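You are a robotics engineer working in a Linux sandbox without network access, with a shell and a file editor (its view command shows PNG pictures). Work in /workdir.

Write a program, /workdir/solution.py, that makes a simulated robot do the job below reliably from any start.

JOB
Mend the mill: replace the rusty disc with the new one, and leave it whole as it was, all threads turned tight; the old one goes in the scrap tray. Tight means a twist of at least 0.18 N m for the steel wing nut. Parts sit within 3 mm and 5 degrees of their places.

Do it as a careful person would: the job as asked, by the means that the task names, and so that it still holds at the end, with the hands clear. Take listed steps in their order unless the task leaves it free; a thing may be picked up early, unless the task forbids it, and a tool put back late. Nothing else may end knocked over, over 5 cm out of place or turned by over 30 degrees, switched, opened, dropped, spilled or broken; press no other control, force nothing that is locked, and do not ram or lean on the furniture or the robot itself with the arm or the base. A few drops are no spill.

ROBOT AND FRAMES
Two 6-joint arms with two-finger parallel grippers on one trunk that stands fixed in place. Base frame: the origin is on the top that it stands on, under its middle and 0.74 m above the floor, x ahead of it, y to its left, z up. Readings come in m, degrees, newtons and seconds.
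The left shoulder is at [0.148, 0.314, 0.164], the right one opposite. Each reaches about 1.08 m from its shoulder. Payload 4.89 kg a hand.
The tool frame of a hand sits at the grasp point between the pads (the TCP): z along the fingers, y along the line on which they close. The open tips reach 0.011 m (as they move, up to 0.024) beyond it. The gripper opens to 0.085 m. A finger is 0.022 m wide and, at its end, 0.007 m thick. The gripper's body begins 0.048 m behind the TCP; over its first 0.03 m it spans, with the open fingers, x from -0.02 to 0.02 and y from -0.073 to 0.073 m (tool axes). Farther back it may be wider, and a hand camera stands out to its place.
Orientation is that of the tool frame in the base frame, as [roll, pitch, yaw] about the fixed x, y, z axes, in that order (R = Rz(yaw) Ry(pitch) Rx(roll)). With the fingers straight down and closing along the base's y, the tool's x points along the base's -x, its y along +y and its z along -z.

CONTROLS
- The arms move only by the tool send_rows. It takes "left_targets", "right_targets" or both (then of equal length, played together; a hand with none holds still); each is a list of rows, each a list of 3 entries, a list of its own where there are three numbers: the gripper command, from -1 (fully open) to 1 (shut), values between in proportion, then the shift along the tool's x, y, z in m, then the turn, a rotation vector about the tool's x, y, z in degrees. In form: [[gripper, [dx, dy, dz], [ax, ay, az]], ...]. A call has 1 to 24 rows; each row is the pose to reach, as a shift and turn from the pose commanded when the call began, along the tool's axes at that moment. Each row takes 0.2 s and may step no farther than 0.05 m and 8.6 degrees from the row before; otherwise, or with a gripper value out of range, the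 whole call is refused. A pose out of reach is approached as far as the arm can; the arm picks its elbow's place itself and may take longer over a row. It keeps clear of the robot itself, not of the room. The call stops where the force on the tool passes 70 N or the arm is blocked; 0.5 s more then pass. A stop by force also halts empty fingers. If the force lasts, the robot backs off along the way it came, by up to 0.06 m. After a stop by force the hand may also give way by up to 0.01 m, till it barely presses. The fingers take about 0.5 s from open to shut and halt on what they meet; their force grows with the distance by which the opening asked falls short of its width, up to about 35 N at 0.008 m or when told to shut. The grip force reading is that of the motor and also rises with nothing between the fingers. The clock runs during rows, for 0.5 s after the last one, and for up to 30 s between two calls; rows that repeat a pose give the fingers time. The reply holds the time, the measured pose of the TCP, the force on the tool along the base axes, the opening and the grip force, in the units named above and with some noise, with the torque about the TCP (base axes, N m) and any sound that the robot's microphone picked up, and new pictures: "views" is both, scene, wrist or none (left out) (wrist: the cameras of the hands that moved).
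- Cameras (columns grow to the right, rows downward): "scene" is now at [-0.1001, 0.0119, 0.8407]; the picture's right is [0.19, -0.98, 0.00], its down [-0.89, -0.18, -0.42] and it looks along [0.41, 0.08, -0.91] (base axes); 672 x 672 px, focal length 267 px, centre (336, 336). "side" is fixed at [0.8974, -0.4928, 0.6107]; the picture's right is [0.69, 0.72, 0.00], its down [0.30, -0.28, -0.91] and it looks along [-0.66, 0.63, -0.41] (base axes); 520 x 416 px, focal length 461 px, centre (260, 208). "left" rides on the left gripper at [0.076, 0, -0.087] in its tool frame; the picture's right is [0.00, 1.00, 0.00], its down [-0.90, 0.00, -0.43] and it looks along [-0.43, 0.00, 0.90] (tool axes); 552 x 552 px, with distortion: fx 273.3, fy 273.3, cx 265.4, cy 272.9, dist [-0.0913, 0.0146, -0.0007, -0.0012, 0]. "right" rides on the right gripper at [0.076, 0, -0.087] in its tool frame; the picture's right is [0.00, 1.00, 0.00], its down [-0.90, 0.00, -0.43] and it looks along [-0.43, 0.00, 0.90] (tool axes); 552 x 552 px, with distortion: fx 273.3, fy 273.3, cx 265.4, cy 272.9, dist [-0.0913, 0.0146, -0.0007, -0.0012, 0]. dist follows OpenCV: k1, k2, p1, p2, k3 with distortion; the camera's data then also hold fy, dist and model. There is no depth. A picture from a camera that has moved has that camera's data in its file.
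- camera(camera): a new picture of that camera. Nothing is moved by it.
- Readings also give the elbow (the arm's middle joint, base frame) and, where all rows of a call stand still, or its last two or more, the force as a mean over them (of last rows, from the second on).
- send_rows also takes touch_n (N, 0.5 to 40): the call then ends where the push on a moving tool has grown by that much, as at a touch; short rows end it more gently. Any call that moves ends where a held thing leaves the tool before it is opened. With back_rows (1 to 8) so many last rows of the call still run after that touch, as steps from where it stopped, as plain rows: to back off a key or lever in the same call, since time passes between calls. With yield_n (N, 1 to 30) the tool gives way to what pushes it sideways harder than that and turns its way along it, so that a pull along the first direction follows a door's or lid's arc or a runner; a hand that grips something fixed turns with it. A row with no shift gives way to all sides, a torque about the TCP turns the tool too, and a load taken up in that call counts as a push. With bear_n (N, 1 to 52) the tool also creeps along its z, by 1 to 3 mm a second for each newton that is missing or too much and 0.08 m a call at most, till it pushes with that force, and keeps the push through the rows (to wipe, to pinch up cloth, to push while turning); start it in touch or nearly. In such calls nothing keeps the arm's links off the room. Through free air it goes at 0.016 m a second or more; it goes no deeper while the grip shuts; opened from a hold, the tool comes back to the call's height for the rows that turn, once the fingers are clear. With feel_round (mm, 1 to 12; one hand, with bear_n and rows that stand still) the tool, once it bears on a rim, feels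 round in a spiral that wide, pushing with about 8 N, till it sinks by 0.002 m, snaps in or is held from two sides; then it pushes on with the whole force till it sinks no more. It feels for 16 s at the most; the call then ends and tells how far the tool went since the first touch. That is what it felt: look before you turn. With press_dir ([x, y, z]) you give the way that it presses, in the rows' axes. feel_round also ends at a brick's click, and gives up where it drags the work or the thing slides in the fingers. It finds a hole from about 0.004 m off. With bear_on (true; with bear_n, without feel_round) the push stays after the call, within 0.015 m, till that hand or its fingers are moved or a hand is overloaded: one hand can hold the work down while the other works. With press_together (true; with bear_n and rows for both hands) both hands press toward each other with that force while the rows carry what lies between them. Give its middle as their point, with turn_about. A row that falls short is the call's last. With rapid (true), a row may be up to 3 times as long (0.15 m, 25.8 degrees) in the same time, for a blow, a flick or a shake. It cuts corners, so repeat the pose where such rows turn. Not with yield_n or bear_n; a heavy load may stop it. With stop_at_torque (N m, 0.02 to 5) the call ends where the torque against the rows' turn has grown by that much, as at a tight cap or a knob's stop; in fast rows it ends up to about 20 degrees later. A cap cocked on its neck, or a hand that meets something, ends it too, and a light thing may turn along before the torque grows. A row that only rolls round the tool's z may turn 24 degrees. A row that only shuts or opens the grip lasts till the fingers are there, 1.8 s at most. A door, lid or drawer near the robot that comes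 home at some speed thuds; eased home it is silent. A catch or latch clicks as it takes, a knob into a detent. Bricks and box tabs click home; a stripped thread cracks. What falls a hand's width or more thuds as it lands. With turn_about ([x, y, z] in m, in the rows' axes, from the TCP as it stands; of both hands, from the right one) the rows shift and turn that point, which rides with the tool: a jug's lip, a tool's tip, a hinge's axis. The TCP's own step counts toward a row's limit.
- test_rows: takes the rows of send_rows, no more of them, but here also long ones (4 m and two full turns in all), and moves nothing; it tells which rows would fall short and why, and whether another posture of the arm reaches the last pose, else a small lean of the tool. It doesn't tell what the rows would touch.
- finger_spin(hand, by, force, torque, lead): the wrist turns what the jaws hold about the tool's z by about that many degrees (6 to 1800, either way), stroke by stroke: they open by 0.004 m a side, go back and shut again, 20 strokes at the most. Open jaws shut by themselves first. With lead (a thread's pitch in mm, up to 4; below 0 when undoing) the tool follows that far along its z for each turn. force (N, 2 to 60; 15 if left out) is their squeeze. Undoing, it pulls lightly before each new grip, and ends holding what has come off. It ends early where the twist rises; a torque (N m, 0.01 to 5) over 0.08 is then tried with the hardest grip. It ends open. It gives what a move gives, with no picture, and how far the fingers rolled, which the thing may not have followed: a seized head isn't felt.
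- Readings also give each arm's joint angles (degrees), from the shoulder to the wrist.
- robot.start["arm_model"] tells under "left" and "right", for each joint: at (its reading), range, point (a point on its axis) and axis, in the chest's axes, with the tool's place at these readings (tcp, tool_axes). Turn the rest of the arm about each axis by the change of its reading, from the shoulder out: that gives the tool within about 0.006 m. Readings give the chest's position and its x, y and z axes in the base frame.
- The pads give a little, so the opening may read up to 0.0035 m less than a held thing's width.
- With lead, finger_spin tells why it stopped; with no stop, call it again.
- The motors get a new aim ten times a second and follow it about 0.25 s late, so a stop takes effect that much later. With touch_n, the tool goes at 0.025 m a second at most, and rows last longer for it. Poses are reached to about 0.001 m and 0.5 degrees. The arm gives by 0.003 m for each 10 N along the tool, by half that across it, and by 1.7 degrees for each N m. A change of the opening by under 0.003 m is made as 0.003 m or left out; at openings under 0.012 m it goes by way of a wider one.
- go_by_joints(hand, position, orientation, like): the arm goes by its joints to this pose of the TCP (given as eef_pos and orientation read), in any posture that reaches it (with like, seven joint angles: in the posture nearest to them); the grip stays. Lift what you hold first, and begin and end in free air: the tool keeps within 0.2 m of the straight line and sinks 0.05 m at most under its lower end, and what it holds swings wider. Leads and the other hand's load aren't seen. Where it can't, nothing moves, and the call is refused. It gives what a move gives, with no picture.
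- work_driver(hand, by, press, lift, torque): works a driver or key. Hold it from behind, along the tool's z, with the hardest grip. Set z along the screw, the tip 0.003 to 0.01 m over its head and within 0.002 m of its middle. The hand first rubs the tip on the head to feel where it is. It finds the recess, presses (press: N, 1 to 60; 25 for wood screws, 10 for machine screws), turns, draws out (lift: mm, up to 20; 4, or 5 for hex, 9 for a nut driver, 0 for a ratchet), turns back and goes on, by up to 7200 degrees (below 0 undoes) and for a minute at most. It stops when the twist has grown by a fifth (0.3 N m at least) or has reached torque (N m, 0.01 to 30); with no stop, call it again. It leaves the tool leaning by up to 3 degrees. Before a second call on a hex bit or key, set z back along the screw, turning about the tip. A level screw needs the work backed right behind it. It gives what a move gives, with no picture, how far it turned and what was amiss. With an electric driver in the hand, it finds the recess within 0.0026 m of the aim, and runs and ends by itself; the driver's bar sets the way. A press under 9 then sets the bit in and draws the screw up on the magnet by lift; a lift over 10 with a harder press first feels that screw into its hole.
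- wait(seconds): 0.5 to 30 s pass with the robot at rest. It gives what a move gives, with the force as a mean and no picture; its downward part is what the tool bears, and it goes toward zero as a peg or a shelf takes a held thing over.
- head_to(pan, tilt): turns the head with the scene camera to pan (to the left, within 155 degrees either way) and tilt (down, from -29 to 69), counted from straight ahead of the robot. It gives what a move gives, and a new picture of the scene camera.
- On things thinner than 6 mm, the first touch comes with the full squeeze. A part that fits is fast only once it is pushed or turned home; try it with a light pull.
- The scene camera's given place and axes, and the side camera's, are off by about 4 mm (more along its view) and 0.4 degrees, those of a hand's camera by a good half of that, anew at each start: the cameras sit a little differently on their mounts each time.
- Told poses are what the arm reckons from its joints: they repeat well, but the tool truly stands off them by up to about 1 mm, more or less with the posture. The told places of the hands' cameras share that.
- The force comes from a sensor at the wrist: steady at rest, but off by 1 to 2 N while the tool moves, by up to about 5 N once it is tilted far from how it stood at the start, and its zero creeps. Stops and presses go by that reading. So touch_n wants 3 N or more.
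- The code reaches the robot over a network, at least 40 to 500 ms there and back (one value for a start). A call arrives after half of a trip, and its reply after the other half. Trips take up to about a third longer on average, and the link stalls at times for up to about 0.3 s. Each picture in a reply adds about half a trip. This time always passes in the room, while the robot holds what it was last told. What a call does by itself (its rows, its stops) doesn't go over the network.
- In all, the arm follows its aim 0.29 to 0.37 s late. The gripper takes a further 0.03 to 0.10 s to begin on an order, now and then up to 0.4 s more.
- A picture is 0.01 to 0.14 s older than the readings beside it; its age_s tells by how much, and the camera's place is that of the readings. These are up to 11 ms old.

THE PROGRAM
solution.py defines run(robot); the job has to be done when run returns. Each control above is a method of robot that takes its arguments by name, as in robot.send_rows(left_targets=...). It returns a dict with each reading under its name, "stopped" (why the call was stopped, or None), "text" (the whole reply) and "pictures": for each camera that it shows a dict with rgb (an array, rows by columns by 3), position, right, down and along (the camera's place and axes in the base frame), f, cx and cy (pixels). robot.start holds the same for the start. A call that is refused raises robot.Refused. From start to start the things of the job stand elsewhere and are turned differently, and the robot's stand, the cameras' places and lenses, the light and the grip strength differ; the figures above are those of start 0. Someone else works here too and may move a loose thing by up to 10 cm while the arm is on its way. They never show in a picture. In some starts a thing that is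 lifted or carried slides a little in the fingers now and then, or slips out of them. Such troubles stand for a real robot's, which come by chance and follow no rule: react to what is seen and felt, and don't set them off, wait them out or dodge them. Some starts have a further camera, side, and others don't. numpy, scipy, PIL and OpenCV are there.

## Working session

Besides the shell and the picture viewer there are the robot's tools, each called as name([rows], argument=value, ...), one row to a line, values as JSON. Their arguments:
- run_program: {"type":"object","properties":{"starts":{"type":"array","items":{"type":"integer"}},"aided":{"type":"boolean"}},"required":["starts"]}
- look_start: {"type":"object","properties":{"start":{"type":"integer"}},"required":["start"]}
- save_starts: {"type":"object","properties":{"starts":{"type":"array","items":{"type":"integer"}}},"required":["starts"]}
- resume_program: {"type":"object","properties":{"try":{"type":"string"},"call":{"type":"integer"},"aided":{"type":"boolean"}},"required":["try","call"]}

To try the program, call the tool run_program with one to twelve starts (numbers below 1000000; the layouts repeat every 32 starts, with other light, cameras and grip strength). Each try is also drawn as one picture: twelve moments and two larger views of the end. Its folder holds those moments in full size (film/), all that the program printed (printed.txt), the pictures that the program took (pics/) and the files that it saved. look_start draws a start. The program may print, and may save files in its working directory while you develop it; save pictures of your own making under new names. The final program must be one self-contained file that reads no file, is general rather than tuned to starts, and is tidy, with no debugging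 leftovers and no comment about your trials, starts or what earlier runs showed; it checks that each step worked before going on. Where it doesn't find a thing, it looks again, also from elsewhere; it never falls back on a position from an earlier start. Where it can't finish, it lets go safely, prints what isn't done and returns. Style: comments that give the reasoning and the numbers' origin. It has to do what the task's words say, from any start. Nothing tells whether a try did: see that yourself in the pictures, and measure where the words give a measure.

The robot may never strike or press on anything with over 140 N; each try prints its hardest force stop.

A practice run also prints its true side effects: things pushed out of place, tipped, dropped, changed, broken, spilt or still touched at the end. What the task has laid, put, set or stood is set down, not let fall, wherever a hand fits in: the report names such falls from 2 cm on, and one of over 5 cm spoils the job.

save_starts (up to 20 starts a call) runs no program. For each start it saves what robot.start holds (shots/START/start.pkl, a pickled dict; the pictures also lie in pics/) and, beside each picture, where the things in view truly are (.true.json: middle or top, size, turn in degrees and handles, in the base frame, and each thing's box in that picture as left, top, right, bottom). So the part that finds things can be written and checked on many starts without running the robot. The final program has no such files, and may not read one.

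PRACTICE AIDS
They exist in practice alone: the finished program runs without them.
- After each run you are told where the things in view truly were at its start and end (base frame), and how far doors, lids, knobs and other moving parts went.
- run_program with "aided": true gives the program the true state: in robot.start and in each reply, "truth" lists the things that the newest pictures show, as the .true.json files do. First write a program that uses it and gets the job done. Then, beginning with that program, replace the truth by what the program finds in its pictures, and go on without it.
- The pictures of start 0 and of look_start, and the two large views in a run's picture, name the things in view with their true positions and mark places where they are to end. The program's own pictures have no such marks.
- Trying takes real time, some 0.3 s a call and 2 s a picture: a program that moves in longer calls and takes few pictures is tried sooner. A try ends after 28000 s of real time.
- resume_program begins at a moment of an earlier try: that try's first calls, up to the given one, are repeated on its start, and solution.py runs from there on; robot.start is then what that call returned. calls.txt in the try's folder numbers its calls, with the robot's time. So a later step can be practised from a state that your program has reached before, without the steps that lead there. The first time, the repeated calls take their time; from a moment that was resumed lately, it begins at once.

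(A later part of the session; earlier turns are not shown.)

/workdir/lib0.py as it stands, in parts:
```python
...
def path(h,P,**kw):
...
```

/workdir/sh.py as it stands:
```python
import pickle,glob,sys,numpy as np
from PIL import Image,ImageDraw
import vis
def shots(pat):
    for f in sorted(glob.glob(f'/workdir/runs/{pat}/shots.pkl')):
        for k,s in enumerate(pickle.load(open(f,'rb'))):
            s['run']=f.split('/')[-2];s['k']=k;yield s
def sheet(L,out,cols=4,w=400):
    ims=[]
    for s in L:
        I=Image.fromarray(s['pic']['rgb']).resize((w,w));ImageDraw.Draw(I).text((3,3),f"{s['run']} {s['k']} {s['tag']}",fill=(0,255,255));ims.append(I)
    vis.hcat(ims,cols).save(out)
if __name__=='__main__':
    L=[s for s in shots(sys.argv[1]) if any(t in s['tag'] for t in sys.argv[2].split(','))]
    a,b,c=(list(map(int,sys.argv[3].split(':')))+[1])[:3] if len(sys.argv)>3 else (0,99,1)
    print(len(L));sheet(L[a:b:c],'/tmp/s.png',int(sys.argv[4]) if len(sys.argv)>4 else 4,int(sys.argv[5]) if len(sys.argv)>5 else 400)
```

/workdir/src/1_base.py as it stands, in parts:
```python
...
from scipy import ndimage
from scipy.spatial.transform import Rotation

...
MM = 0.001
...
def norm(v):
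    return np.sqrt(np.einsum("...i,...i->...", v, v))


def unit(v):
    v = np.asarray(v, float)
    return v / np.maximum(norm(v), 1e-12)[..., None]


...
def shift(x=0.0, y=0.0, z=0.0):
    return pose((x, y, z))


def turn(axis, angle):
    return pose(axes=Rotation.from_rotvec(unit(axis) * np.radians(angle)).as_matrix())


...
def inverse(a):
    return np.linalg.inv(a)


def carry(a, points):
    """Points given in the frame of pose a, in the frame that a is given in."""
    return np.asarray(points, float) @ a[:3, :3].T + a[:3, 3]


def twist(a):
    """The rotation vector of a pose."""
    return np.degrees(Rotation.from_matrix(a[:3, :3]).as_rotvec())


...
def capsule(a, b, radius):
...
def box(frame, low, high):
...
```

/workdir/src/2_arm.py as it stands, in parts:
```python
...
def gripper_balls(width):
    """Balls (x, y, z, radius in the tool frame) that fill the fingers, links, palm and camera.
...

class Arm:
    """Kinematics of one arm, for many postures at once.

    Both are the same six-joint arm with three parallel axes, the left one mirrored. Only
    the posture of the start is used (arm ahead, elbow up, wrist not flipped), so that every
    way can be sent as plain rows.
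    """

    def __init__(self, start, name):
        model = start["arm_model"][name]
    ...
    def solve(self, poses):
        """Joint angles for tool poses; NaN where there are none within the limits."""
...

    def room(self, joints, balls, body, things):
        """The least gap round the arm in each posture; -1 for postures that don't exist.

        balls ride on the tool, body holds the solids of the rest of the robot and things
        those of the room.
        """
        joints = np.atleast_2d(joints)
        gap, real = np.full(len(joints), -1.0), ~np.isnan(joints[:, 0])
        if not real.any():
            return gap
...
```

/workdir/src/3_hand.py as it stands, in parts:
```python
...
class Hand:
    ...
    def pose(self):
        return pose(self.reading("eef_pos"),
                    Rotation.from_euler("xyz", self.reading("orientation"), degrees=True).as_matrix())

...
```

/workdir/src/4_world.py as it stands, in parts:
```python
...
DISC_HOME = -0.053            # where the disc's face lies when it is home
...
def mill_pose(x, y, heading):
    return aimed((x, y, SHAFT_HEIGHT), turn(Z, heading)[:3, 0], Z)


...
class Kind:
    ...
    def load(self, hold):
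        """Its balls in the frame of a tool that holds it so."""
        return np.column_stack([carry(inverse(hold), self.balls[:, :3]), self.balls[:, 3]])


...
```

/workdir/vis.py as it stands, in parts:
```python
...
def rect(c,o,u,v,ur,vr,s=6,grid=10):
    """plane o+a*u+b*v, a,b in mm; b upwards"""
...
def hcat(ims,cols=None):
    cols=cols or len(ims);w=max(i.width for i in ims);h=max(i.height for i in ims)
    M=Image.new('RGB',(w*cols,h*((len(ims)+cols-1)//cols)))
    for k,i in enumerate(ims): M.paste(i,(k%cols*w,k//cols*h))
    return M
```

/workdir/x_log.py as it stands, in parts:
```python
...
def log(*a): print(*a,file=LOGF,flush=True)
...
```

View /tmp/s.png

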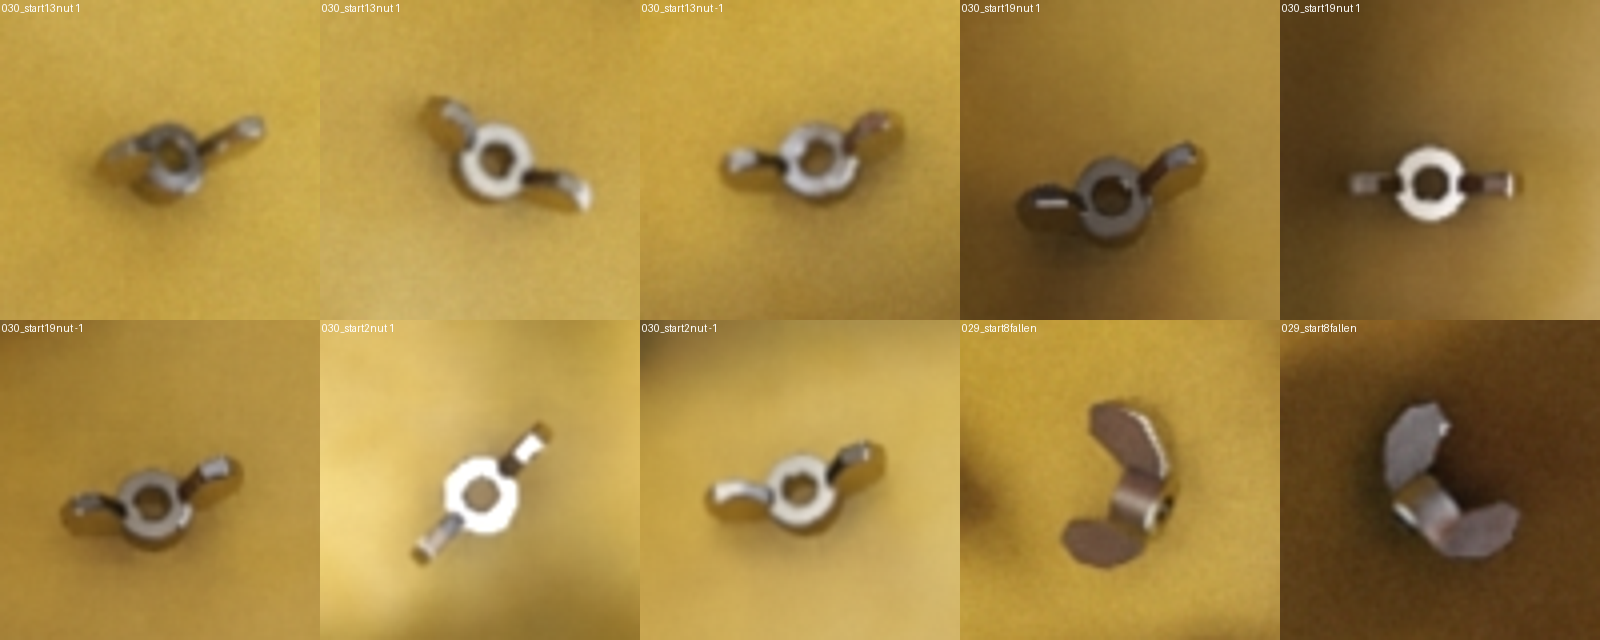

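View /tmp/s2.png

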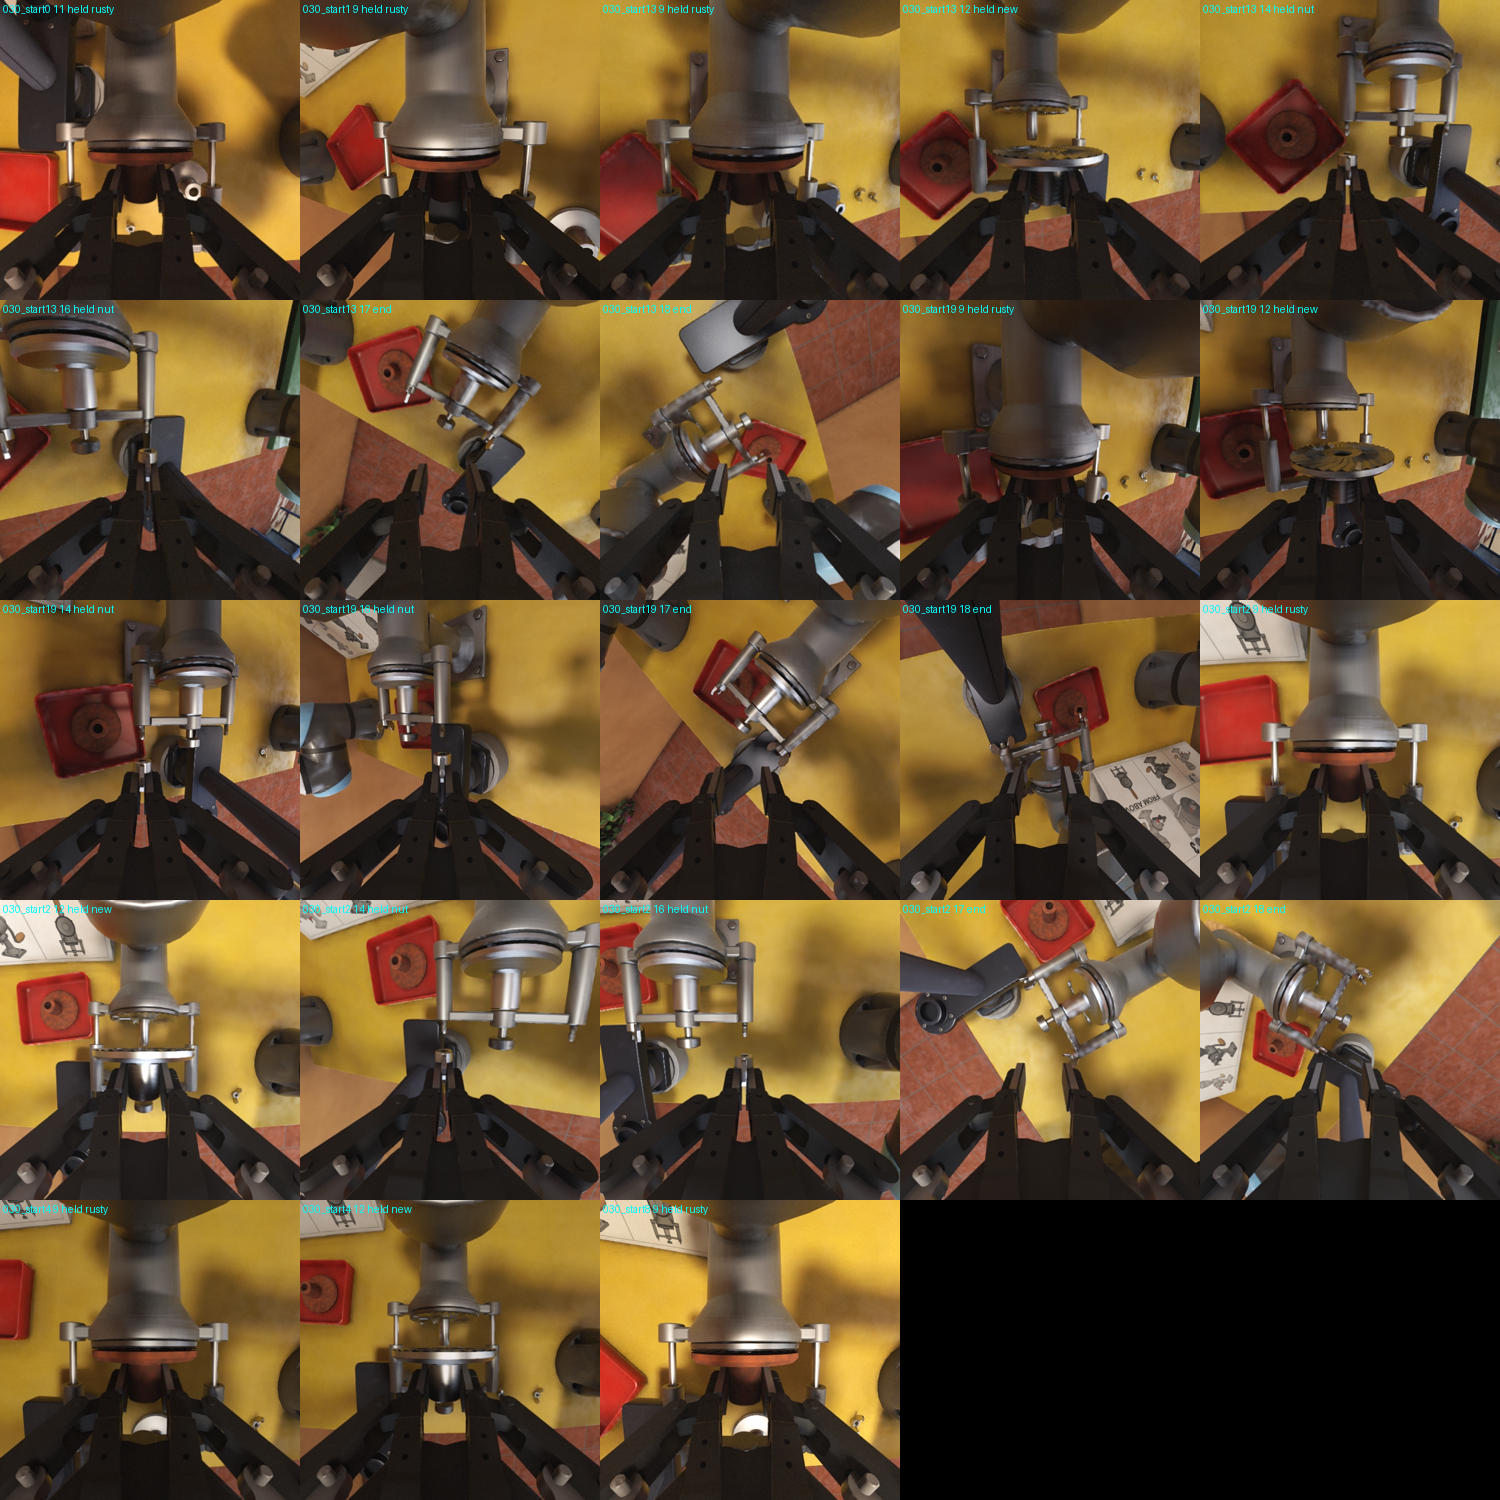

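```bash
cd /workdir && python3 - <<'E'
import glob,re,numpy as np
for f in sorted(glob.glob('runs/029_*/log.txt')+glob.glob('runs/030_*/log.txt')):
    cur=[];out=[]
    def flush():
        global cur
        if len(cur)>1:
            P=np.array([c[2] for c in cur]);d=np.linalg.norm(P-P[0],axis=1)
            out.append('%s:%.0fs/%.1f'%(cur[0][1],cur[-1][0]-cur[0][0],d.max()))
        cur=[]
    for l in open(f):
        m=re.match(r'\s+held ([\d.]+) (\w+).*?\[(.*?)\]',l)
        if m: cur.append((float(m[1]),m[2][0],list(map(float,m[3].split()))))
        elif 'let_go' in l or 'clasp' in l: flush()
    flush();print(f[5:16],' '.join(out))
E
grep -A3 -B3 '#185' runs/030_start4/log.txt | cut -c1-150 | head -3; grep -h 'touch' runs/030_*/log.txt | awk '{print $4}' | sort | uniq -c | head -0; grep -h -A1 "clasp \['yoke" runs/030_*/log.txt | grep -v '^--' | cut -c1-110
```

```text
029_start0/ 
029_start1/ n:11s/0.8 s:2s/0.7
029_start11 s:1s/0.4
029_start13 s:21s/1.5
029_start17 s:2s/0.7
029_start19 n:8s/1.0 s:22s/0.9 s:16s/0.8 r:4s/0.5
029_start2/ n:11s/1.3
029_start20 n:10s/0.9 s:1s/1.0
029_start3/ s:26s/1.0
029_start4/ 
029_start5/ n:10s/1.1 s:1s/0.8
029_start8/ n:16s/1.1 s:5s/59.0
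030_start0/ s:14s/5.4 s:16s/1.2 r:19s/1.7
030_start1/ n:12s/0.9 s:19s/1.1 s:16s/1.4 r:20s/1.1 n:3s/84.0
030_start11 n:9s/1.5 s:10s/152.8
030_start13 n:11s/1.3 s:18s/2.8 s:17s/1.2 r:18s/1.4 n:28s/1.9 s:20s/1.5 s:22s/3.2
030_start17 n:19s/1.4 s:21s/1.0 s:12s/17.4
030_start19 n:8s/0.5 s:18s/0.9 s:16s/1.1 r:19s/1.0 n:20s/1.3 s:16s/1.2 s:18s/1.2
030_start2/ n:9s/0.7 s:16s/1.8 s:16s/1.4 r:20s/1.8 n:20s/1.6 s:15s/1.6 s:13s/1.7
030_start3/ n:12s/1.5 s:7s/237.5
030_start4/ n:19s/1.6 s:16s/2.1 s:16s/1.4 r:21s/1.9 n:21s/1.1
030_start8/ n:18s/0.7 s:17s/0.9 s:15s/1.9 r:21s/1.2
DONE fit disc #178 397.5 N[108,-100,124]/90/111 y[56,-100,124]/93/29 n[-9,-300,10]/0/20 n[-8,-220,10]/0/20 R[210,168,25]/0/42
   best slide the yoke [-1, 75, 0] gap 6
   clasp ['yoke'] #184 405.2 w 16.6 [ 1.5  0.8 -0.2] N[108,-100,124]/90/111 y[56,-100,124]/93/29 n[-9,-300,10]/0/20 n[-8,-220,10]/0/20 R[210,168,25]/0
   clasp ['yoke'] #141 307.4 w 16.7 [ 0.1 -0.2  1.4] N[135,173,21]/0/42 y[108,100,124]/90/25 n[210,79,10]/0/20
   let_go [] #143 312.2 w 30.4 [-0.7 -0.2 -0.7] N[135,173,21]/0/42 y[144,100,124]/93/29 n[210,79,10]/0/20 n[20
   clasp ['yoke'] #127 289.0 w 16.7 [0.1 2.7 0.5] N[-10,-160,21]/0/42 y[92,0,124]/90/25 n[-25,-319,10]/0/20 n[
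   let_go [] #129 293.8 w 30.4 [0.2 0.6 0.1] N[-10,-160,21]/0/42 y[56,0,124]/93/29 n[-25,-319,10]/0/20 n[-10,-
   clasp ['yoke'] #127 277.5 w 16.0 [-0.4  0.1  1.2] N[-11,-120,21]/0/42 y[92,100,124]/90/25 n[-25,-280,10]/0/
   let_go [] #129 282.1 w 29.5 [-0.1  0.5  0.5] N[-11,-120,21]/0/42 y[57,100,124]/93/29 n[-25,-280,10]/0/20 n[
   clasp ['yoke'] #184 387.2 w 16.0 [-0.5  2.3  1.1] N[108,100,124]/90/97 y[57,100,124]/93/29 n[-25,-280,10]/0
    #185 391.1 row 14 (right hand): touch  [ 98.9  36.1 138. ] [-2.1, 0.2, 0.5] 0.016
   clasp ['yoke'] #127 270.5 w 15.8 [0.3 0.2 0.9] N[-11,-130,21]/0/42 y[92,50,124]/90/25 n[-9,-310,10]/0/20 n[
   let_go [] #129 275.1 w 29.7 [ 0.5 -1.   0.5] N[-11,-130,21]/0/42 y[57,50,124]/93/29 n[-9,-310,10]/0/20 n[-1
   clasp ['yoke'] #185 386.8 w 16.5 [ 0.1 -1.4  0.4] N[107,50,124]/90/87 y[57,50,124]/93/29 n[-9,-310,10]/0/20
   let_go [] #187 392.0 w 29.7 [ 0.  -1.4  0.3] N[107,50,124]/90/87 y[92,50,124]/90/25 n[-9,-310,10]/0/20 n[-1
   clasp ['yoke'] #125 299.9 w 16.8 [1.  0.3 0.3] N[-24,-200,21]/0/42 y[92,-99,124]/90/25 n[-11,-300,10]/0/20 
   let_go [] #127 304.7 w 30.4 [0.6 0.9 0. ] N[-24,-200,21]/0/42 y[56,-100,124]/93/29 n[-11,-300,10]/0/20 n[-2
   clasp ['yoke'] #180 406.8 w 16.8 [0.3 0.  0.7] N[108,-100,124]/90/89 y[56,-100,124]/93/29 n[-11,-300,10]/0/
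    #181 410.8 row 14 (right hand): touch  [  96.7 -160.6  138.4] [-1.3, 2.0, 0.1] 0.0168
   clasp ['yoke'] #127 294.4 w 16.6 [1.3 3.1 0.3] N[-25,-120,21]/0/42 y[93,-100,124]/90/25 n[-9,-300,10]/0/20 
   let_go [] #129 299.2 w 30.1 [ 1.2  0.8 -0.6] N[-25,-120,21]/0/42 y[56,-100,124]/93/29 n[-9,-300,10]/0/20 n[
   clasp ['yoke'] #184 405.2 w 16.6 [ 1.5  0.8 -0.2] N[108,-100,124]/90/111 y[56,-100,124]/93/29 n[-9,-300,10]
    #185 406.8 row 4 (right hand): touch  [  65.1 -159.6  138.4] [1.9, 0.2, -0.4] 0.0166
   clasp ['yoke'] #126 292.4 w 16.8 [-0.3  0.   0.6] N[-24,-121,21]/0/42 y[92,-100,124]/90/25 n[-8,-301,10]/0/
   let_go [] #128 297.1 w 30.4 [ 1.3  0.1 -0.2] N[-24,-121,21]/0/42 y[56,-100,124]/93/29 n[-8,-301,10]/0/20 n[
```

```bash
cd /workdir && python3 - <<'E'
import sh,vis,numpy as np
S=list(sh.shots('030_start13'))
def C(s): return {k:np.array(v) if isinstance(v,list) else v for k,v in s['pic'].items()}
o=(0.076,0.1,0.125)
ims=[vis.rect(C(S[3]),o,(0,1,0),(-1,0,0),(-80,80),(-120,35),5.5),vis.rect(C([s for s in sh.shots('030_start19') if s['tag']=='held nut'][0]),(0.076,0.05,0.125),(0,1,0),(-1,0,0),(-80,80),(-120,35),5.5)]
vis.hcat(ims).save('/tmp/s.png');print({k:v for k,v in S[3]['pic'].items() if k!='rgb'}); print([t for t in S[3]['truth'] if 'yoke' in t['name'] or 'nut' in t['name'] or 'scrap' in t['name'] or 'rusty' in t['name']])
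E
```

```text
{'position': array([0.1062, 0.0991, 0.345 ]), 'right': array([0.0057, 1.    , 0.0058]), 'down': array([ 0.9843, -0.0065,  0.1765]), 'along': array([ 0.1765,  0.0047, -0.9843]), 'f': 273.3, 'cx': 265.4, 'cy': 272.9, 'fy': 273.3, 'dist': array([-0.0913,  0.0146, -0.0007, -0.0012,  0.    ]), 'model': 'radial', 'age_s': 0.021}
[{'name': 'mill yoke', 'centre': [0.092, 0.1, 0.124], 'size': [0.025, 0.137, 0.085], 'yaw': 180.0, 'tilt': 90, 'foot_top_z': [0.112, 0.137]}, {'name': 'steel wing nut', 'centre': [0.066, 0.04, 0.125], 'size': [0.036, 0.015, 0.02], 'yaw': 177.0, 'tilt': 90, 'foot_top_z': [0.107, 0.143]}, {'name': 'steel wing nut', 'centre': [0.066, 0.16, 0.125], 'size': [0.036, 0.015, 0.02], 'yaw': 177.0, 'tilt': 90, 'foot_top_z': [0.107, 0.143]}, {'name': 'rusty disc', 'centre': [0.108, 0.1, 0.124], 'size': [0.084, 0.084, 0.042], 'yaw': 0.0, 'tilt': 90, 'foot_top_z': [0.082, 0.166]}, {'name': 'nix scrap', 'top': [0.046, 0.236, 0.004], 'size': [0.144, 0.124], 'yaw': -51.0}, {'name': 'scrap tray', 'centre': [0.046, 0.236, 0.015], 'size': [0.15, 0.13, 0.03], 'yaw': -51.0, 'tilt': 0, 'foot_top_z': [0.0, 0.03]}]
```

View /tmp/s.png

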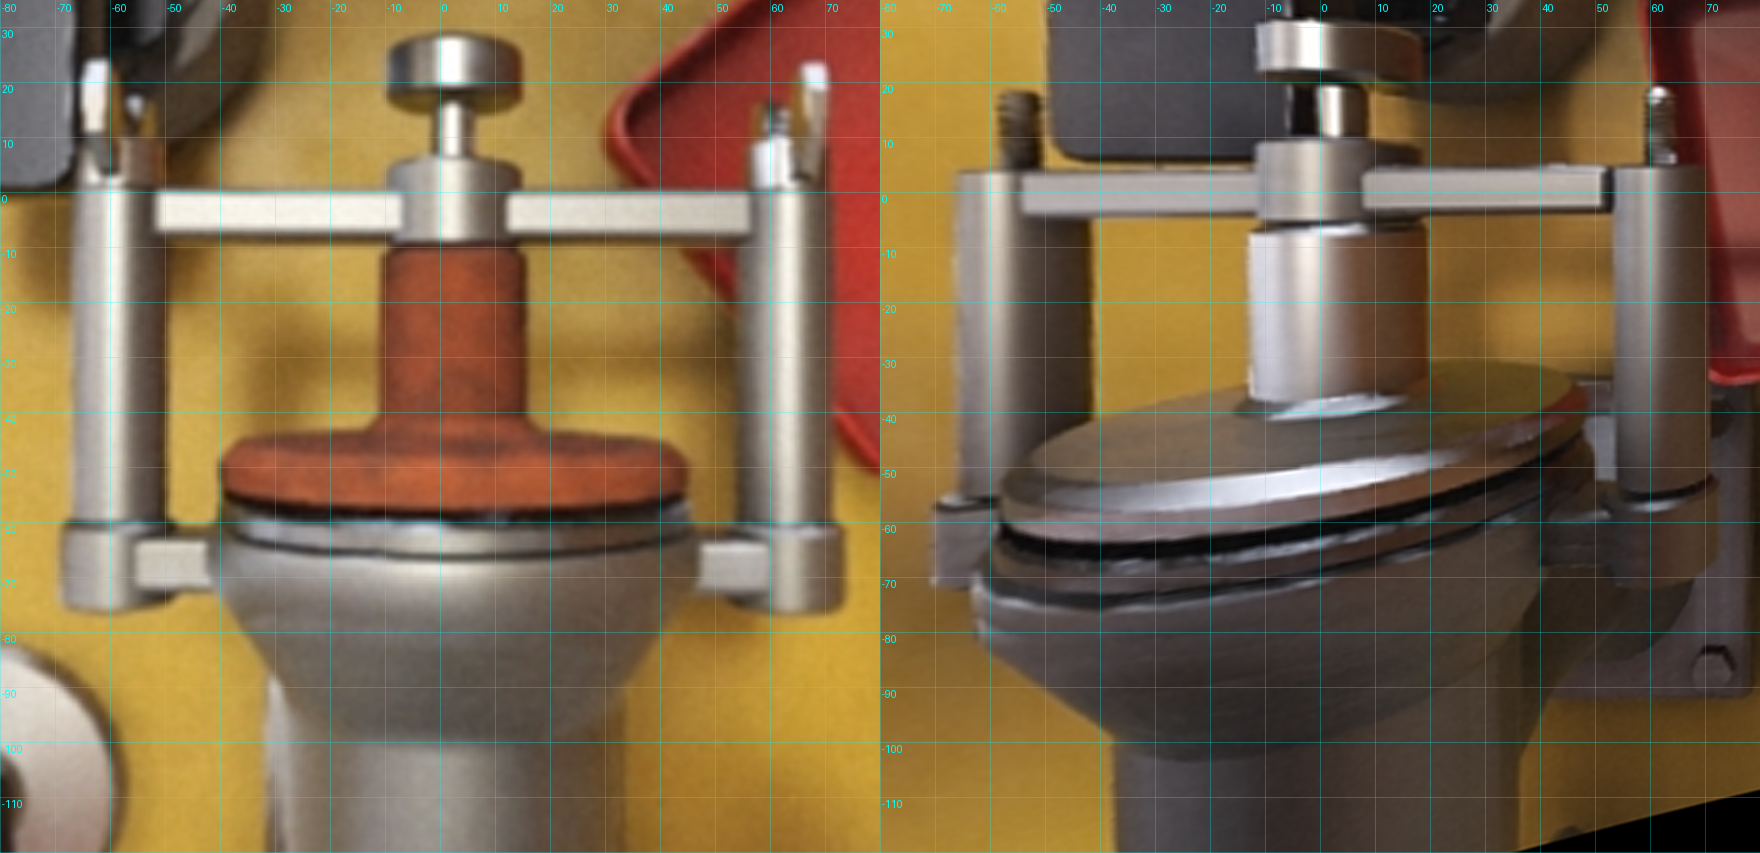

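```bash
cd /workdir && cat > src/5a_see.py <<'E'
# ---------------------------------------------------------------- fitting shapes to pictures
# Steel mirrors the bench and the light varies, so things are known by their edges: a shape is a
# set of convex pieces, and its outlines are moved until they lie on edges in the pictures.

def lathe(*profile, at=np.eye(4)):
    """Corners (mm) of a turned piece, from pairs of place along z and radius."""
    angles = np.arange(28) * 2 * np.pi / 28
    return carry(at, [(r * np.cos(a), r * np.sin(a), z) for z, r in profile for a in angles])


def block(xs, ys, zs):
    return np.array(list(product(xs, ys, zs)), float)


class Shape:
    def __init__(self, *pieces):
        self.planes, ends, normals = [], [], []
        for corners in pieces:
            hull = ConvexHull(np.asarray(corners) * MM)
            self.planes.append(np.unique(hull.equations.round(7), axis=0))
            for face, neighbours in enumerate(hull.neighbors):
                for corner, other in enumerate(neighbours):
                    pair = hull.equations[[face, other], :3]
                    if other > face and pair[0] @ pair[1] < 0.99999:
                        ends.append(hull.points[np.delete(hull.simplices[face], corner)])
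                        normals.append(pair)
        self.ends, self.normals = np.array(ends), np.array(normals)
        self.sharp = (self.normals[:, 0] * self.normals[:, 1]).sum(1) < 0.5
        corners = self.ends.reshape(-1, 3)
        self.middle = (corners.min(0) + corners.max(0)) / 2
        self.size = norm(corners - self.middle).max()

    def hides(self, points, eye, margin=-0.2 * MM):
        """Whether the shape, grown by the margin, lies between the eye and each of the points."""
        hidden = np.zeros(len(points), bool)
        near = np.flatnonzero(sight_gaps(points, eye, self.middle[None])[:, 0] < self.size + margin)
        for planes in self.planes:
            here, there = (p @ planes[:, :3].T + planes[:, 3] - margin for p in (points[near], eye))
            with np.errstate(divide="ignore", invalid="ignore"):
                cut = here / (here - there)
            enter = np.where(here > 0, np.where(there > 0, 2, cut), 0).max(1)
            hidden[near] |= enter < np.where((here <= 0) & (there > 0), cut, 1).min(1)
        return hidden

    def outline(self, eye, spacing):
        """Evenly spaced points on the silhouettes and sharp edges seen from the eye, and their directions."""
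        facing = np.einsum("ek,efk->ef", eye - self.ends[:, 0], self.normals) > 0
        ends = self.ends[(facing[:, 0] != facing[:, 1]) | (self.sharp & facing.any(1))]
        ways = ends[:, 1] - ends[:, 0]
        reach = np.cumsum(norm(ways))
        marks = np.arange(spacing / 2, reach[-1], spacing)
        edge = np.searchsorted(reach, marks)
        points = ends[edge, 1] - unit(ways[edge]) * (reach[edge] - marks)[:, None]
        shown = ~self.hides(points, eye)
        return points[shown], unit(ways[edge])[shown]


def sight_gaps(points, eye, places):
    """How near the lines of sight from the eye to the points come to each of some places."""
    length, ways = norm(points - eye)[:, None], unit(points - eye)
    along = ways @ (places - eye).T
    nearest = np.clip(along, 0, length)
    return np.sqrt(np.maximum(norm(places - eye) ** 2 - 2 * nearest * along + nearest ** 2, 0))


def sample(image, pixels):
    """The image between its pixels, for any array of (column, row)."""
    flat = np.asarray(pixels, np.float32).reshape(-1, 2) - 0.5
    padded = np.resize(flat, (-(-len(flat) // 1024), 1024, 2))
    values = cv2.remap(image, padded, None, cv2.INTER_LINEAR, borderMode=cv2.BORDER_REPLICATE)
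    return values.reshape(-1, *image.shape[2:])[:len(flat)].reshape(np.shape(pixels)[:-1] + image.shape[2:])


class View:
    """A picture of a hand's camera, and what stood in the way when it was taken."""

    FAINT = 0.035                                      # a slope of log colour per pixel that is barely an edge

    def __init__(self, hand, picture, robot, shapes):
        self.hand, self.robot, self.shapes = hand, robot, shapes
        self.told = pose(picture["position"], np.column_stack([picture[k] for k in ("right", "down", "along")]))
        self.focal = np.array([picture["f"], picture.get("fy", picture["f"])])
        self.centre, self.lens = np.array([picture["cx"], picture["cy"]]), picture.get("dist", np.zeros(5))
        self.size = np.array(picture["rgb"].shape[1::-1])
        # In logarithms a shadow only adds a constant, and halving the grey part favours changes of colour.
        self.logs = np.log(cv2.GaussianBlur(picture["rgb"].astype(np.float32), (0, 0), 0.9) + 15)
        down, right = np.gradient(self.logs - self.logs.mean(2, keepdims=True) / 2, axis=(0, 1))
        xx, yy, xy = ((a * b).sum(2) for a, b in ((right, right), (down, down), (right, down)))
        self.slopes = np.dstack([xx + yy, xx - yy, 2 * xy])
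        # Edge directions with their angles doubled, so that dark on light counts like light on dark.
        self.grain = self.slopes / (self.slopes[..., :1] + self.FAINT ** 2)

    @property
    def camera(self):
        return self.told @ self.hand.mount_error

    def project(self, points, camera=None):
        local = carry(inverse(self.camera if camera is None else camera), points)
        x, y = np.moveaxis(np.clip(local[..., :2] / np.maximum(local[..., 2:], 1e-4), -1.6, 1.6), -1, 0)
        (k1, k2, p1, p2, k3), r = self.lens, x * x + y * y
        grow = 1 + r * (k1 + r * (k2 + r * k3))
        return self.centre + self.focal * np.stack([x * grow + 2 * p1 * x * y + p2 * (r + 2 * x * x),
                                                    y * grow + 2 * p2 * x * y + p1 * (r + 2 * y * y)], -1)

    def shows(self, points, without=(), margin=1.5 * MM):
        """Whether points are in the picture, and behind neither the robot nor a known thing."""
        eye, pixels = self.camera[:3, 3], self.project(points)
        shown = ((pixels > 5) & (pixels < self.size - 5)).all(1)
        shown[shown] = (sight_gaps(points[shown], eye, self.robot[:, :3]) > self.robot[:, 3] + margin).all(1)
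        for name, (shape, frame) in self.shapes.items():
            if name not in without:
                shown[shown] = ~shape.hides(carry(inverse(frame), points[shown]), carry(inverse(frame), eye), margin)
        return shown

    def outline(self, shape, frame, without=(), spacing=3):
        """A shape's outline points here (its own frame; so many pixels apart), the directions
        across them in the picture, and the share of the outline that these points are."""
        eye = carry(inverse(frame), self.camera[:3, 3])
        points, ways = shape.outline(eye, spacing * norm(eye - shape.middle) / self.focal[0])
        along = unit(self.project(carry(frame, points + MM * ways)) - self.project(carry(frame, points)))
        shown = self.shows(carry(frame, points), without)
        return points[shown], along[shown, ::-1] * (1, -1), shown.mean()


def doubled(across):
    return np.stack([across[..., 0] ** 2 - across[..., 1] ** 2, 2 * across[..., 0] * across[..., 1]], -1)


def match(views, shape, frame, without=(), moves=np.zeros((1, 3))):
    """How well the outlines lie on edges, 1 at best and about 0 by chance, for each of some
    small moves of the shape. What is hidden counts a little against it."""
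    total, weight = np.zeros(len(moves)), 1e-9
    for view in views:
        points, across, share = view.outline(shape, frame, without)
        if len(points):
            middle = carry(frame, points.mean(0))
            pixels = view.project(carry(frame, points)) + (view.project(middle + moves) - view.project(middle))[:, None]
            total += share * (sample(view.grain, pixels)[..., 1:] * doubled(across)).sum(2).mean(1)
        weight += share
    return total / max(weight, 0.6)


def nudge(values):
    """A small change of pose: three shifts in mm and three turns in degrees."""
    return pose(np.multiply(values[:3], MM), Rotation.from_rotvec(np.radians(values[3:])).as_matrix())


def fit(views, shape, frame, free, without=(), reaches=(6, 4, 3, 2, 2), mount=False):
    """Move a shape onto the edges of some views, looking so many pixels to either side.

    free(frame, values) gives the frame changed by up to three values, in mm or degrees. With
    mount, the camera's seat on the hand is fitted too; the data sheet has it within 2.5 mm and
    0.25 degrees. Returns the frame and how uncertain each of the values is.
    """
    hand, count = views[0].hand, 9 if mount else 3
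    stiffness, moved = np.r_[[1e-3] * 3, [2.5 ** -2] * 3, [0.25 ** -2] * 3][:count], np.zeros(count)
    for reach in reaches:
        steps, slopes, misses, weights = np.arange(-reach - 0.5, reach + 0.6, 0.25), [], [], []
        for view in views:
            points, across, _ = view.outline(shape, frame, without)
            if not len(points):
                continue

            def place(values):
                camera = view.camera @ nudge(values[3:]) if mount else view.camera
                return view.project(carry(free(frame, values[:3]), points), camera)
            pixels = place(np.zeros(count))
            seen = sample(view.slopes, pixels[:, None] + steps[:, None] * across[:, None])
            square = np.maximum((seen[..., 1:] * doubled(across)[:, None]).sum(2), 0)
            peaks = (square[:, 1:-1] > square[:, :-2]) & (square[:, 1:-1] >= square[:, 2:])
            worth = peaks * (square / (square + (2 * View.FAINT) ** 2) * np.exp(-0.7 * (steps / reach) ** 2))[:, 1:-1]
            # The peak's middle is the mean of the pixel round it, weighted by the strength.
            near = square * (np.abs(steps - steps[1 + worth.argmax(1), None]) < 1.1) + 1e-12
            misses.append(near @ steps / near.sum(1))
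            weights.append(worth.max(1))
            slopes.append(np.column_stack([((place(0.1 * one) - pixels) * across).sum(1) / 0.1 for one in np.eye(count)]))
        if not misses:
            return frame, np.full(3, np.inf)
        slopes, misses, weights, change = np.vstack(slopes), np.hstack(misses), np.hstack(weights), np.zeros(count)
        for _ in range(5):
            # Neighbouring points err together, by about a pixel: ten of them count as one.
            trust = 0.1 * weights / (1 + ((misses - slopes @ change) / (0.35 * reach)) ** 2)
            normal = slopes.T * trust @ slopes + np.diag(stiffness)
            change = np.linalg.solve(normal, slopes.T * trust @ misses - stiffness * moved)
        frame, moved = free(frame, change[:3]), moved + change
        if mount:
            hand.mount_error = hand.mount_error @ nudge(change[3:])
    return frame, np.sqrt(np.diag(np.linalg.inv(normal)))[:3]


def on_bench(frame, values):
    """What stands on the bench can shift along it and turn about the upright."""
    return pose(frame[:3, 3] + (values[0] * MM, values[1] * MM, 0), turn(Z, values[2])[:3, :3] @ frame[:3, :3])


def in_fingers(frame, values):
    """What is pinched can slide and turn only in the plane of the pads."""
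    return frame @ nudge((values[0], 0, values[1], 0, values[2], 0))


def disc_pieces(z=0):
    at = shift(z=z)
    return lathe((0, 42), (5, 42), (9, 38), at=at), lathe((9, 13.7), (42, 13.7), at=at)


def wing(side):
    """The outline of a wing is close to a leaning oval."""
    edge = [(6.5, 3), (10, 3.5), (15, 8), (17.8, 13), (17.8, 17.5), (15.5, 20), (11.5, 19), (7.5, 14.5), (5.5, 8.5)]
    return [(side * x, y, z) for x, z in edge for y in (-1.7, 1.7)]


UPRIGHT = turn(Y, 90)
MILL_PIECES = [lathe((-92, 32), (-70, 43.5), (-55, 43.5)), lathe((-180, 31.5), (-92, 31.5)),
               lathe((35, 22), (80, 50), (115, 54), at=shift(z=-144) @ UPRIGHT),
               block((-6, 6), (-60, 60), (-71, -62)),
               *(lathe((-75, 10), (-59, 10), at=shift(y=y)) for y in (-60, 60))]
YOKE_PIECES = [block((-7, 7), (-60, 60), (-7.5, 0)), lathe((-10, 12), (5, 12)), lathe((5, 4), (16, 4)),
               lathe((16, 12), (26, 12)), *(lathe((-59, 8.3), (0, 8.3), at=shift(y=y)) for y in (-60, 60))]
WHOLE_MILL = Shape(*MILL_PIECES, *YOKE_PIECES, *disc_pieces(DISC_HOME / MM))
DISC_SHAPE = Shape(*disc_pieces(), lathe((41.5, 6.3), (42.3, 6.3)))
NUT_SHAPE = Shape(lathe((0, 7.3), (9, 6.7)), wing(-1), wing(1), lathe((8.5, 3.2), (9.3, 3.2)))
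TRAY_SHAPE = Shape(*(block(*sides, (0, 30)) for s in (-1, 1)
                     for sides in (((s * 72, s * 75), (-59, 59)), ((-69, 69), (s * 62, s * 65)))))


E
python3 - <<'E'
s=open('/workdir/src/1_base.py').read()
if 'ConvexHull' not in s:
    s=s.replace("from scipy.spatial.transform","from scipy.spatial import ConvexHull\nfrom scipy.spatial.transform");open('/workdir/src/1_base.py','w').write(s)
E
cat > v0.py <<'E'
# offline harness for vision
import sys,pickle,glob,time,types,numpy as np,sh,vis,cv2
from PIL import Image,ImageDraw
np.set_printoptions(precision=2,suppress=True,linewidth=200)
import os
SRC=['1_base.py','2_arm.py','3_hand.py','4_world.py','5a_see.py']+(['5b_eyes.py'] if os.path.exists('/workdir/src/5b_eyes.py') else [])
exec(''.join(open('/workdir/src/'+f).read() for f in SRC),globals())
START=pickle.load(open('/workdir/shots/3/start.pkl','rb'))
ARMS={h:Arm(START,h) for h in('left','right')}
def robot_of(s):
    b=[post_balls()]
    for h,a in ARMS.items(): b.append(a.balls(s['joints'][h],s['width'] if h==s['hand'] else .085))
    return np.vstack(b)
def runs(pat):
    for f in sorted(glob.glob(f'/workdir/runs/{pat}/shots.pkl')):
        S=pickle.load(open(f,'rb'));H={h:types.SimpleNamespace(mount_error=np.eye(4),name=h) for h in ARMS};shapes={}
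        for s in S:
            s['view']=View(H[s['hand']],s['pic'],robot_of(s),shapes);s['view'].rgb=s['pic']['rgb']
        yk=S[0]['all']['mill yoke'];fw=1 if abs(yk['yaw'])<90 else -1
        yield f.split('/')[-2],S,mill_pose(0.1+fw*0.024,round(yk['centre'][1]/.05)*.05,0 if fw>0 else 180),shapes
def overlay(view,items,box=None,z=2,size=None):
    I=Image.fromarray(view.rgb);box=box or (0,0,552,552)
    I=I.crop(box).resize((int((box[2]-box[0])*z),int((box[3]-box[1])*z)),Image.BICUBIC);d=ImageDraw.Draw(I)
    for shape,frame,wo in items:
        p,a,_=view.outline(shape,frame,wo)
        for u,v in (view.project(carry(frame,p))-box[:2])*z: d.ellipse([u-1,v-1,u+1,v+1],fill=(0,255,255))
    return I
def around(view,p,r):
    u,v=view.project(np.array(p)).astype(int);return (u-r,v-r,u+r,v+r)
E
python3 - <<'E'
s=open('/workdir/src/2_arm.py').read()
s=s.replace('''class Arm:
    """Kinematics''','''def beads(a, b, radius):
    """A row of balls that stands in for a capsule."""
    return np.linspace([*a, radius], [*b, radius], int(2 + 2 * norm(np.subtract(b, a)) / radius))


def post_balls():
    """The post as it hides things from a camera."""
    return np.vstack([beads((0, 0, 0.01), (0, 0, 0.05), 0.055), beads((0, 0, 0.10), (-0.16, 0, 0.772), 0.021),
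                      *(beads((-0.11, y, 0.09), (0.064, y, 0.09), 0.016) for y in (-0.015, 0.015))])


class Arm:
    """Kinematics''')
s=s.replace('''    def room(self, joints, balls, body, things):
        """The least gap round the arm in each''','''    def balls(self, joints, width):
        """The whole arm as it hides things from a camera; that camera's own case is left out."""
        limbs, tool = self.limbs(joints)
        hand = gripper_balls(width)
        hand = hand[hand[:, 0] < 0.05]
        return np.vstack([beads(self.shoulder * (1, 1, 0), self.shoulder, 0.08),
                          *(beads(a[0], b[0], radius + 0.006) for a, b, radius in limbs),
                          np.column_stack([carry(tool[0], hand[:, :3]), hand[:, 3] + 0.002])])

    def room(self, joints, balls, body, things):
        """The least gap round the arm in each''')
open('/workdir/src/2_arm.py','w').write(s)
E
cat > v1.py <<'E'
from v0 import *
ims=[]
for name,S,mill,shapes in runs('0[23][09]_start*'):
    V=[s['view'] for s in S if s['tag']=='mill']
    if not V: continue
    rng=np.random.default_rng(1);t=time.time()
    f,sig=fit(V,WHOLE_MILL,on_bench(mill,rng.normal(size=3)*(3,3,2)),on_bench,reaches=(10,8,6,4,3,2,2,2),mount=True)
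    e=inverse(mill)@f;m=V[0].hand.mount_error
    print(name,'err out,lat,yaw',np.array([e[2,3]*1e3,e[1,3]*1e3,twist(e)[0]]),'sig',sig,'mount',m[:3,3]*1e3,twist(m),'match',match(V,WHOLE_MILL,f),'%.1fs'%(time.time()-t))
    if name=='030_start11': ims=[overlay(v,[(WHOLE_MILL,f,())],(40,20,500,420),1.9) for v in V]
vis.hcat(ims,2).save('/tmp/s.png')
E
OMP_NUM_THREADS=1 python3 v1.py
```

```text
029_start1 err out,lat,yaw [-0.88 -0.09  0.19] sig [0.09 0.18 0.22] mount [-1.17  0.27 -2.02] [-0.03 -0.09 -0.01] match [0.5] 0.4s
029_start11 err out,lat,yaw [ 0.04  0.08 -0.21] sig [0.09 0.18 0.23] mount [ 0.34 -1.4   3.23] [ 0.16 -0.05 -0.03] match [0.48] 0.4s
029_start13 err out,lat,yaw [-0.95 -0.83 -0.11] sig [0.09 0.19 0.22] mount [-2.79 -0.7   2.05] [-0.02 -0.04 -0.02] match [0.49] 0.4s
029_start17 err out,lat,yaw [-0.78  0.58 -0.23] sig [0.09 0.17 0.22] mount [ 2.63 -1.13  2.46] [ 0.03  0.04 -0.03] match [0.51] 0.4s
029_start19 err out,lat,yaw [-0.65 -0.2   0.19] sig [0.09 0.19 0.22] mount [ 1.71 -3.67 -4.91] [0.08 0.05 0.03] match [0.49] 0.4s
029_start2 err out,lat,yaw [ 0.01 -0.51  0.56] sig [0.1  0.21 0.21] mount [ 1.33  0.53 -3.53] [ 0.23 -0.15 -0.19] match [0.47] 0.4s
029_start20 err out,lat,yaw [-0.67  0.71  0.19] sig [0.1  0.18 0.18] mount [1.77 1.17 0.62] [ 0.16 -0.01  0.09] match [0.52] 0.4s
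029_start3 err out,lat,yaw [-0.62 -0.06  0.17] sig [0.09 0.19 0.22] mount [-0.4   0.18  5.19] [ 0.   -0.13 -0.04] match [0.48] 0.4s
029_start4 err out,lat,yaw [-1.55  0.07  0.27] sig [0.09 0.19 0.2 ] mount [ 0.11 -0.66 -3.1 ] [ 0.24 -0.07 -0.02] match [0.49] 0.4s
029_start5 err out,lat,yaw [-0.71 -0.19  0.23] sig [0.09 0.18 0.21] mount [-1.48 -0.62  0.77] [ 0.04 -0.07 -0.06] match [0.47] 0.4s
029_start8 err out,lat,yaw [-0.82  0.5   0.37] sig [0.1  0.18 0.19] mount [-0.36 -0.91 -0.79] [ 0.1   0.05 -0.06] match [0.49] 0.4s
030_start0 err out,lat,yaw [ 0.25 -1.55  0.14] sig [0.11 0.2  0.24] mount [ 2.95 -0.78 -2.18] [ 0.02  0.01 -0.07] match [0.47] 0.4s
030_start1 err out,lat,yaw [-0.76 -0.05  0.16] sig [0.09 0.18 0.22] mount [-1.27  0.44 -2.09] [-0.04 -0.05 -0.05] match [0.51] 0.4s
030_start11 err out,lat,yaw [-0.07 -0.04 -0.13] sig [0.09 0.19 0.22] mount [ 0.6  -1.14  3.74] [ 0.2  -0.04 -0.1 ] match [0.47] 0.4s
030_start13 err out,lat,yaw [-0.84 -0.75 -0.08] sig [0.09 0.19 0.22] mount [-2.55 -0.39  1.93] [ 0.04 -0.07 -0.02] match [0.5] 0.4s
030_start17 err out,lat,yaw [-0.86  0.69 -0.21] sig [0.09 0.17 0.2 ] mount [ 2.89 -1.18  2.55] [-0.03  0.   -0.02] match [0.55] 0.4s
030_start19 err out,lat,yaw [-0.69 -0.22  0.2 ] sig [0.09 0.19 0.22] mount [ 1.71 -3.64 -5.11] [0.02 0.   0.01] match [0.49] 0.4s
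030_start2 err out,lat,yaw [ 0.07 -0.54  0.72] sig [0.1  0.21 0.2 ] mount [ 1.3   0.84 -3.5 ] [ 0.27 -0.14 -0.26] match [0.47] 0.4s
030_start3 err out,lat,yaw [-0.47 -0.1   0.15] sig [0.09 0.19 0.22] mount [-0.46  0.03  5.23] [-0.01 -0.14 -0.03] match [0.48] 0.4s
030_start4 err out,lat,yaw [-1.53 -0.03  0.17] sig [0.09 0.19 0.2 ] mount [-0.02 -0.68 -3.48] [ 0.2  -0.05 -0.03] match [0.5] 0.4s
030_start8 err out,lat,yaw [-0.7   0.45  0.47] sig [0.1  0.19 0.19] mount [-0.5  -0.85 -1.01] [ 0.08  0.04 -0.1 ] match [0.49] 0.4s
```

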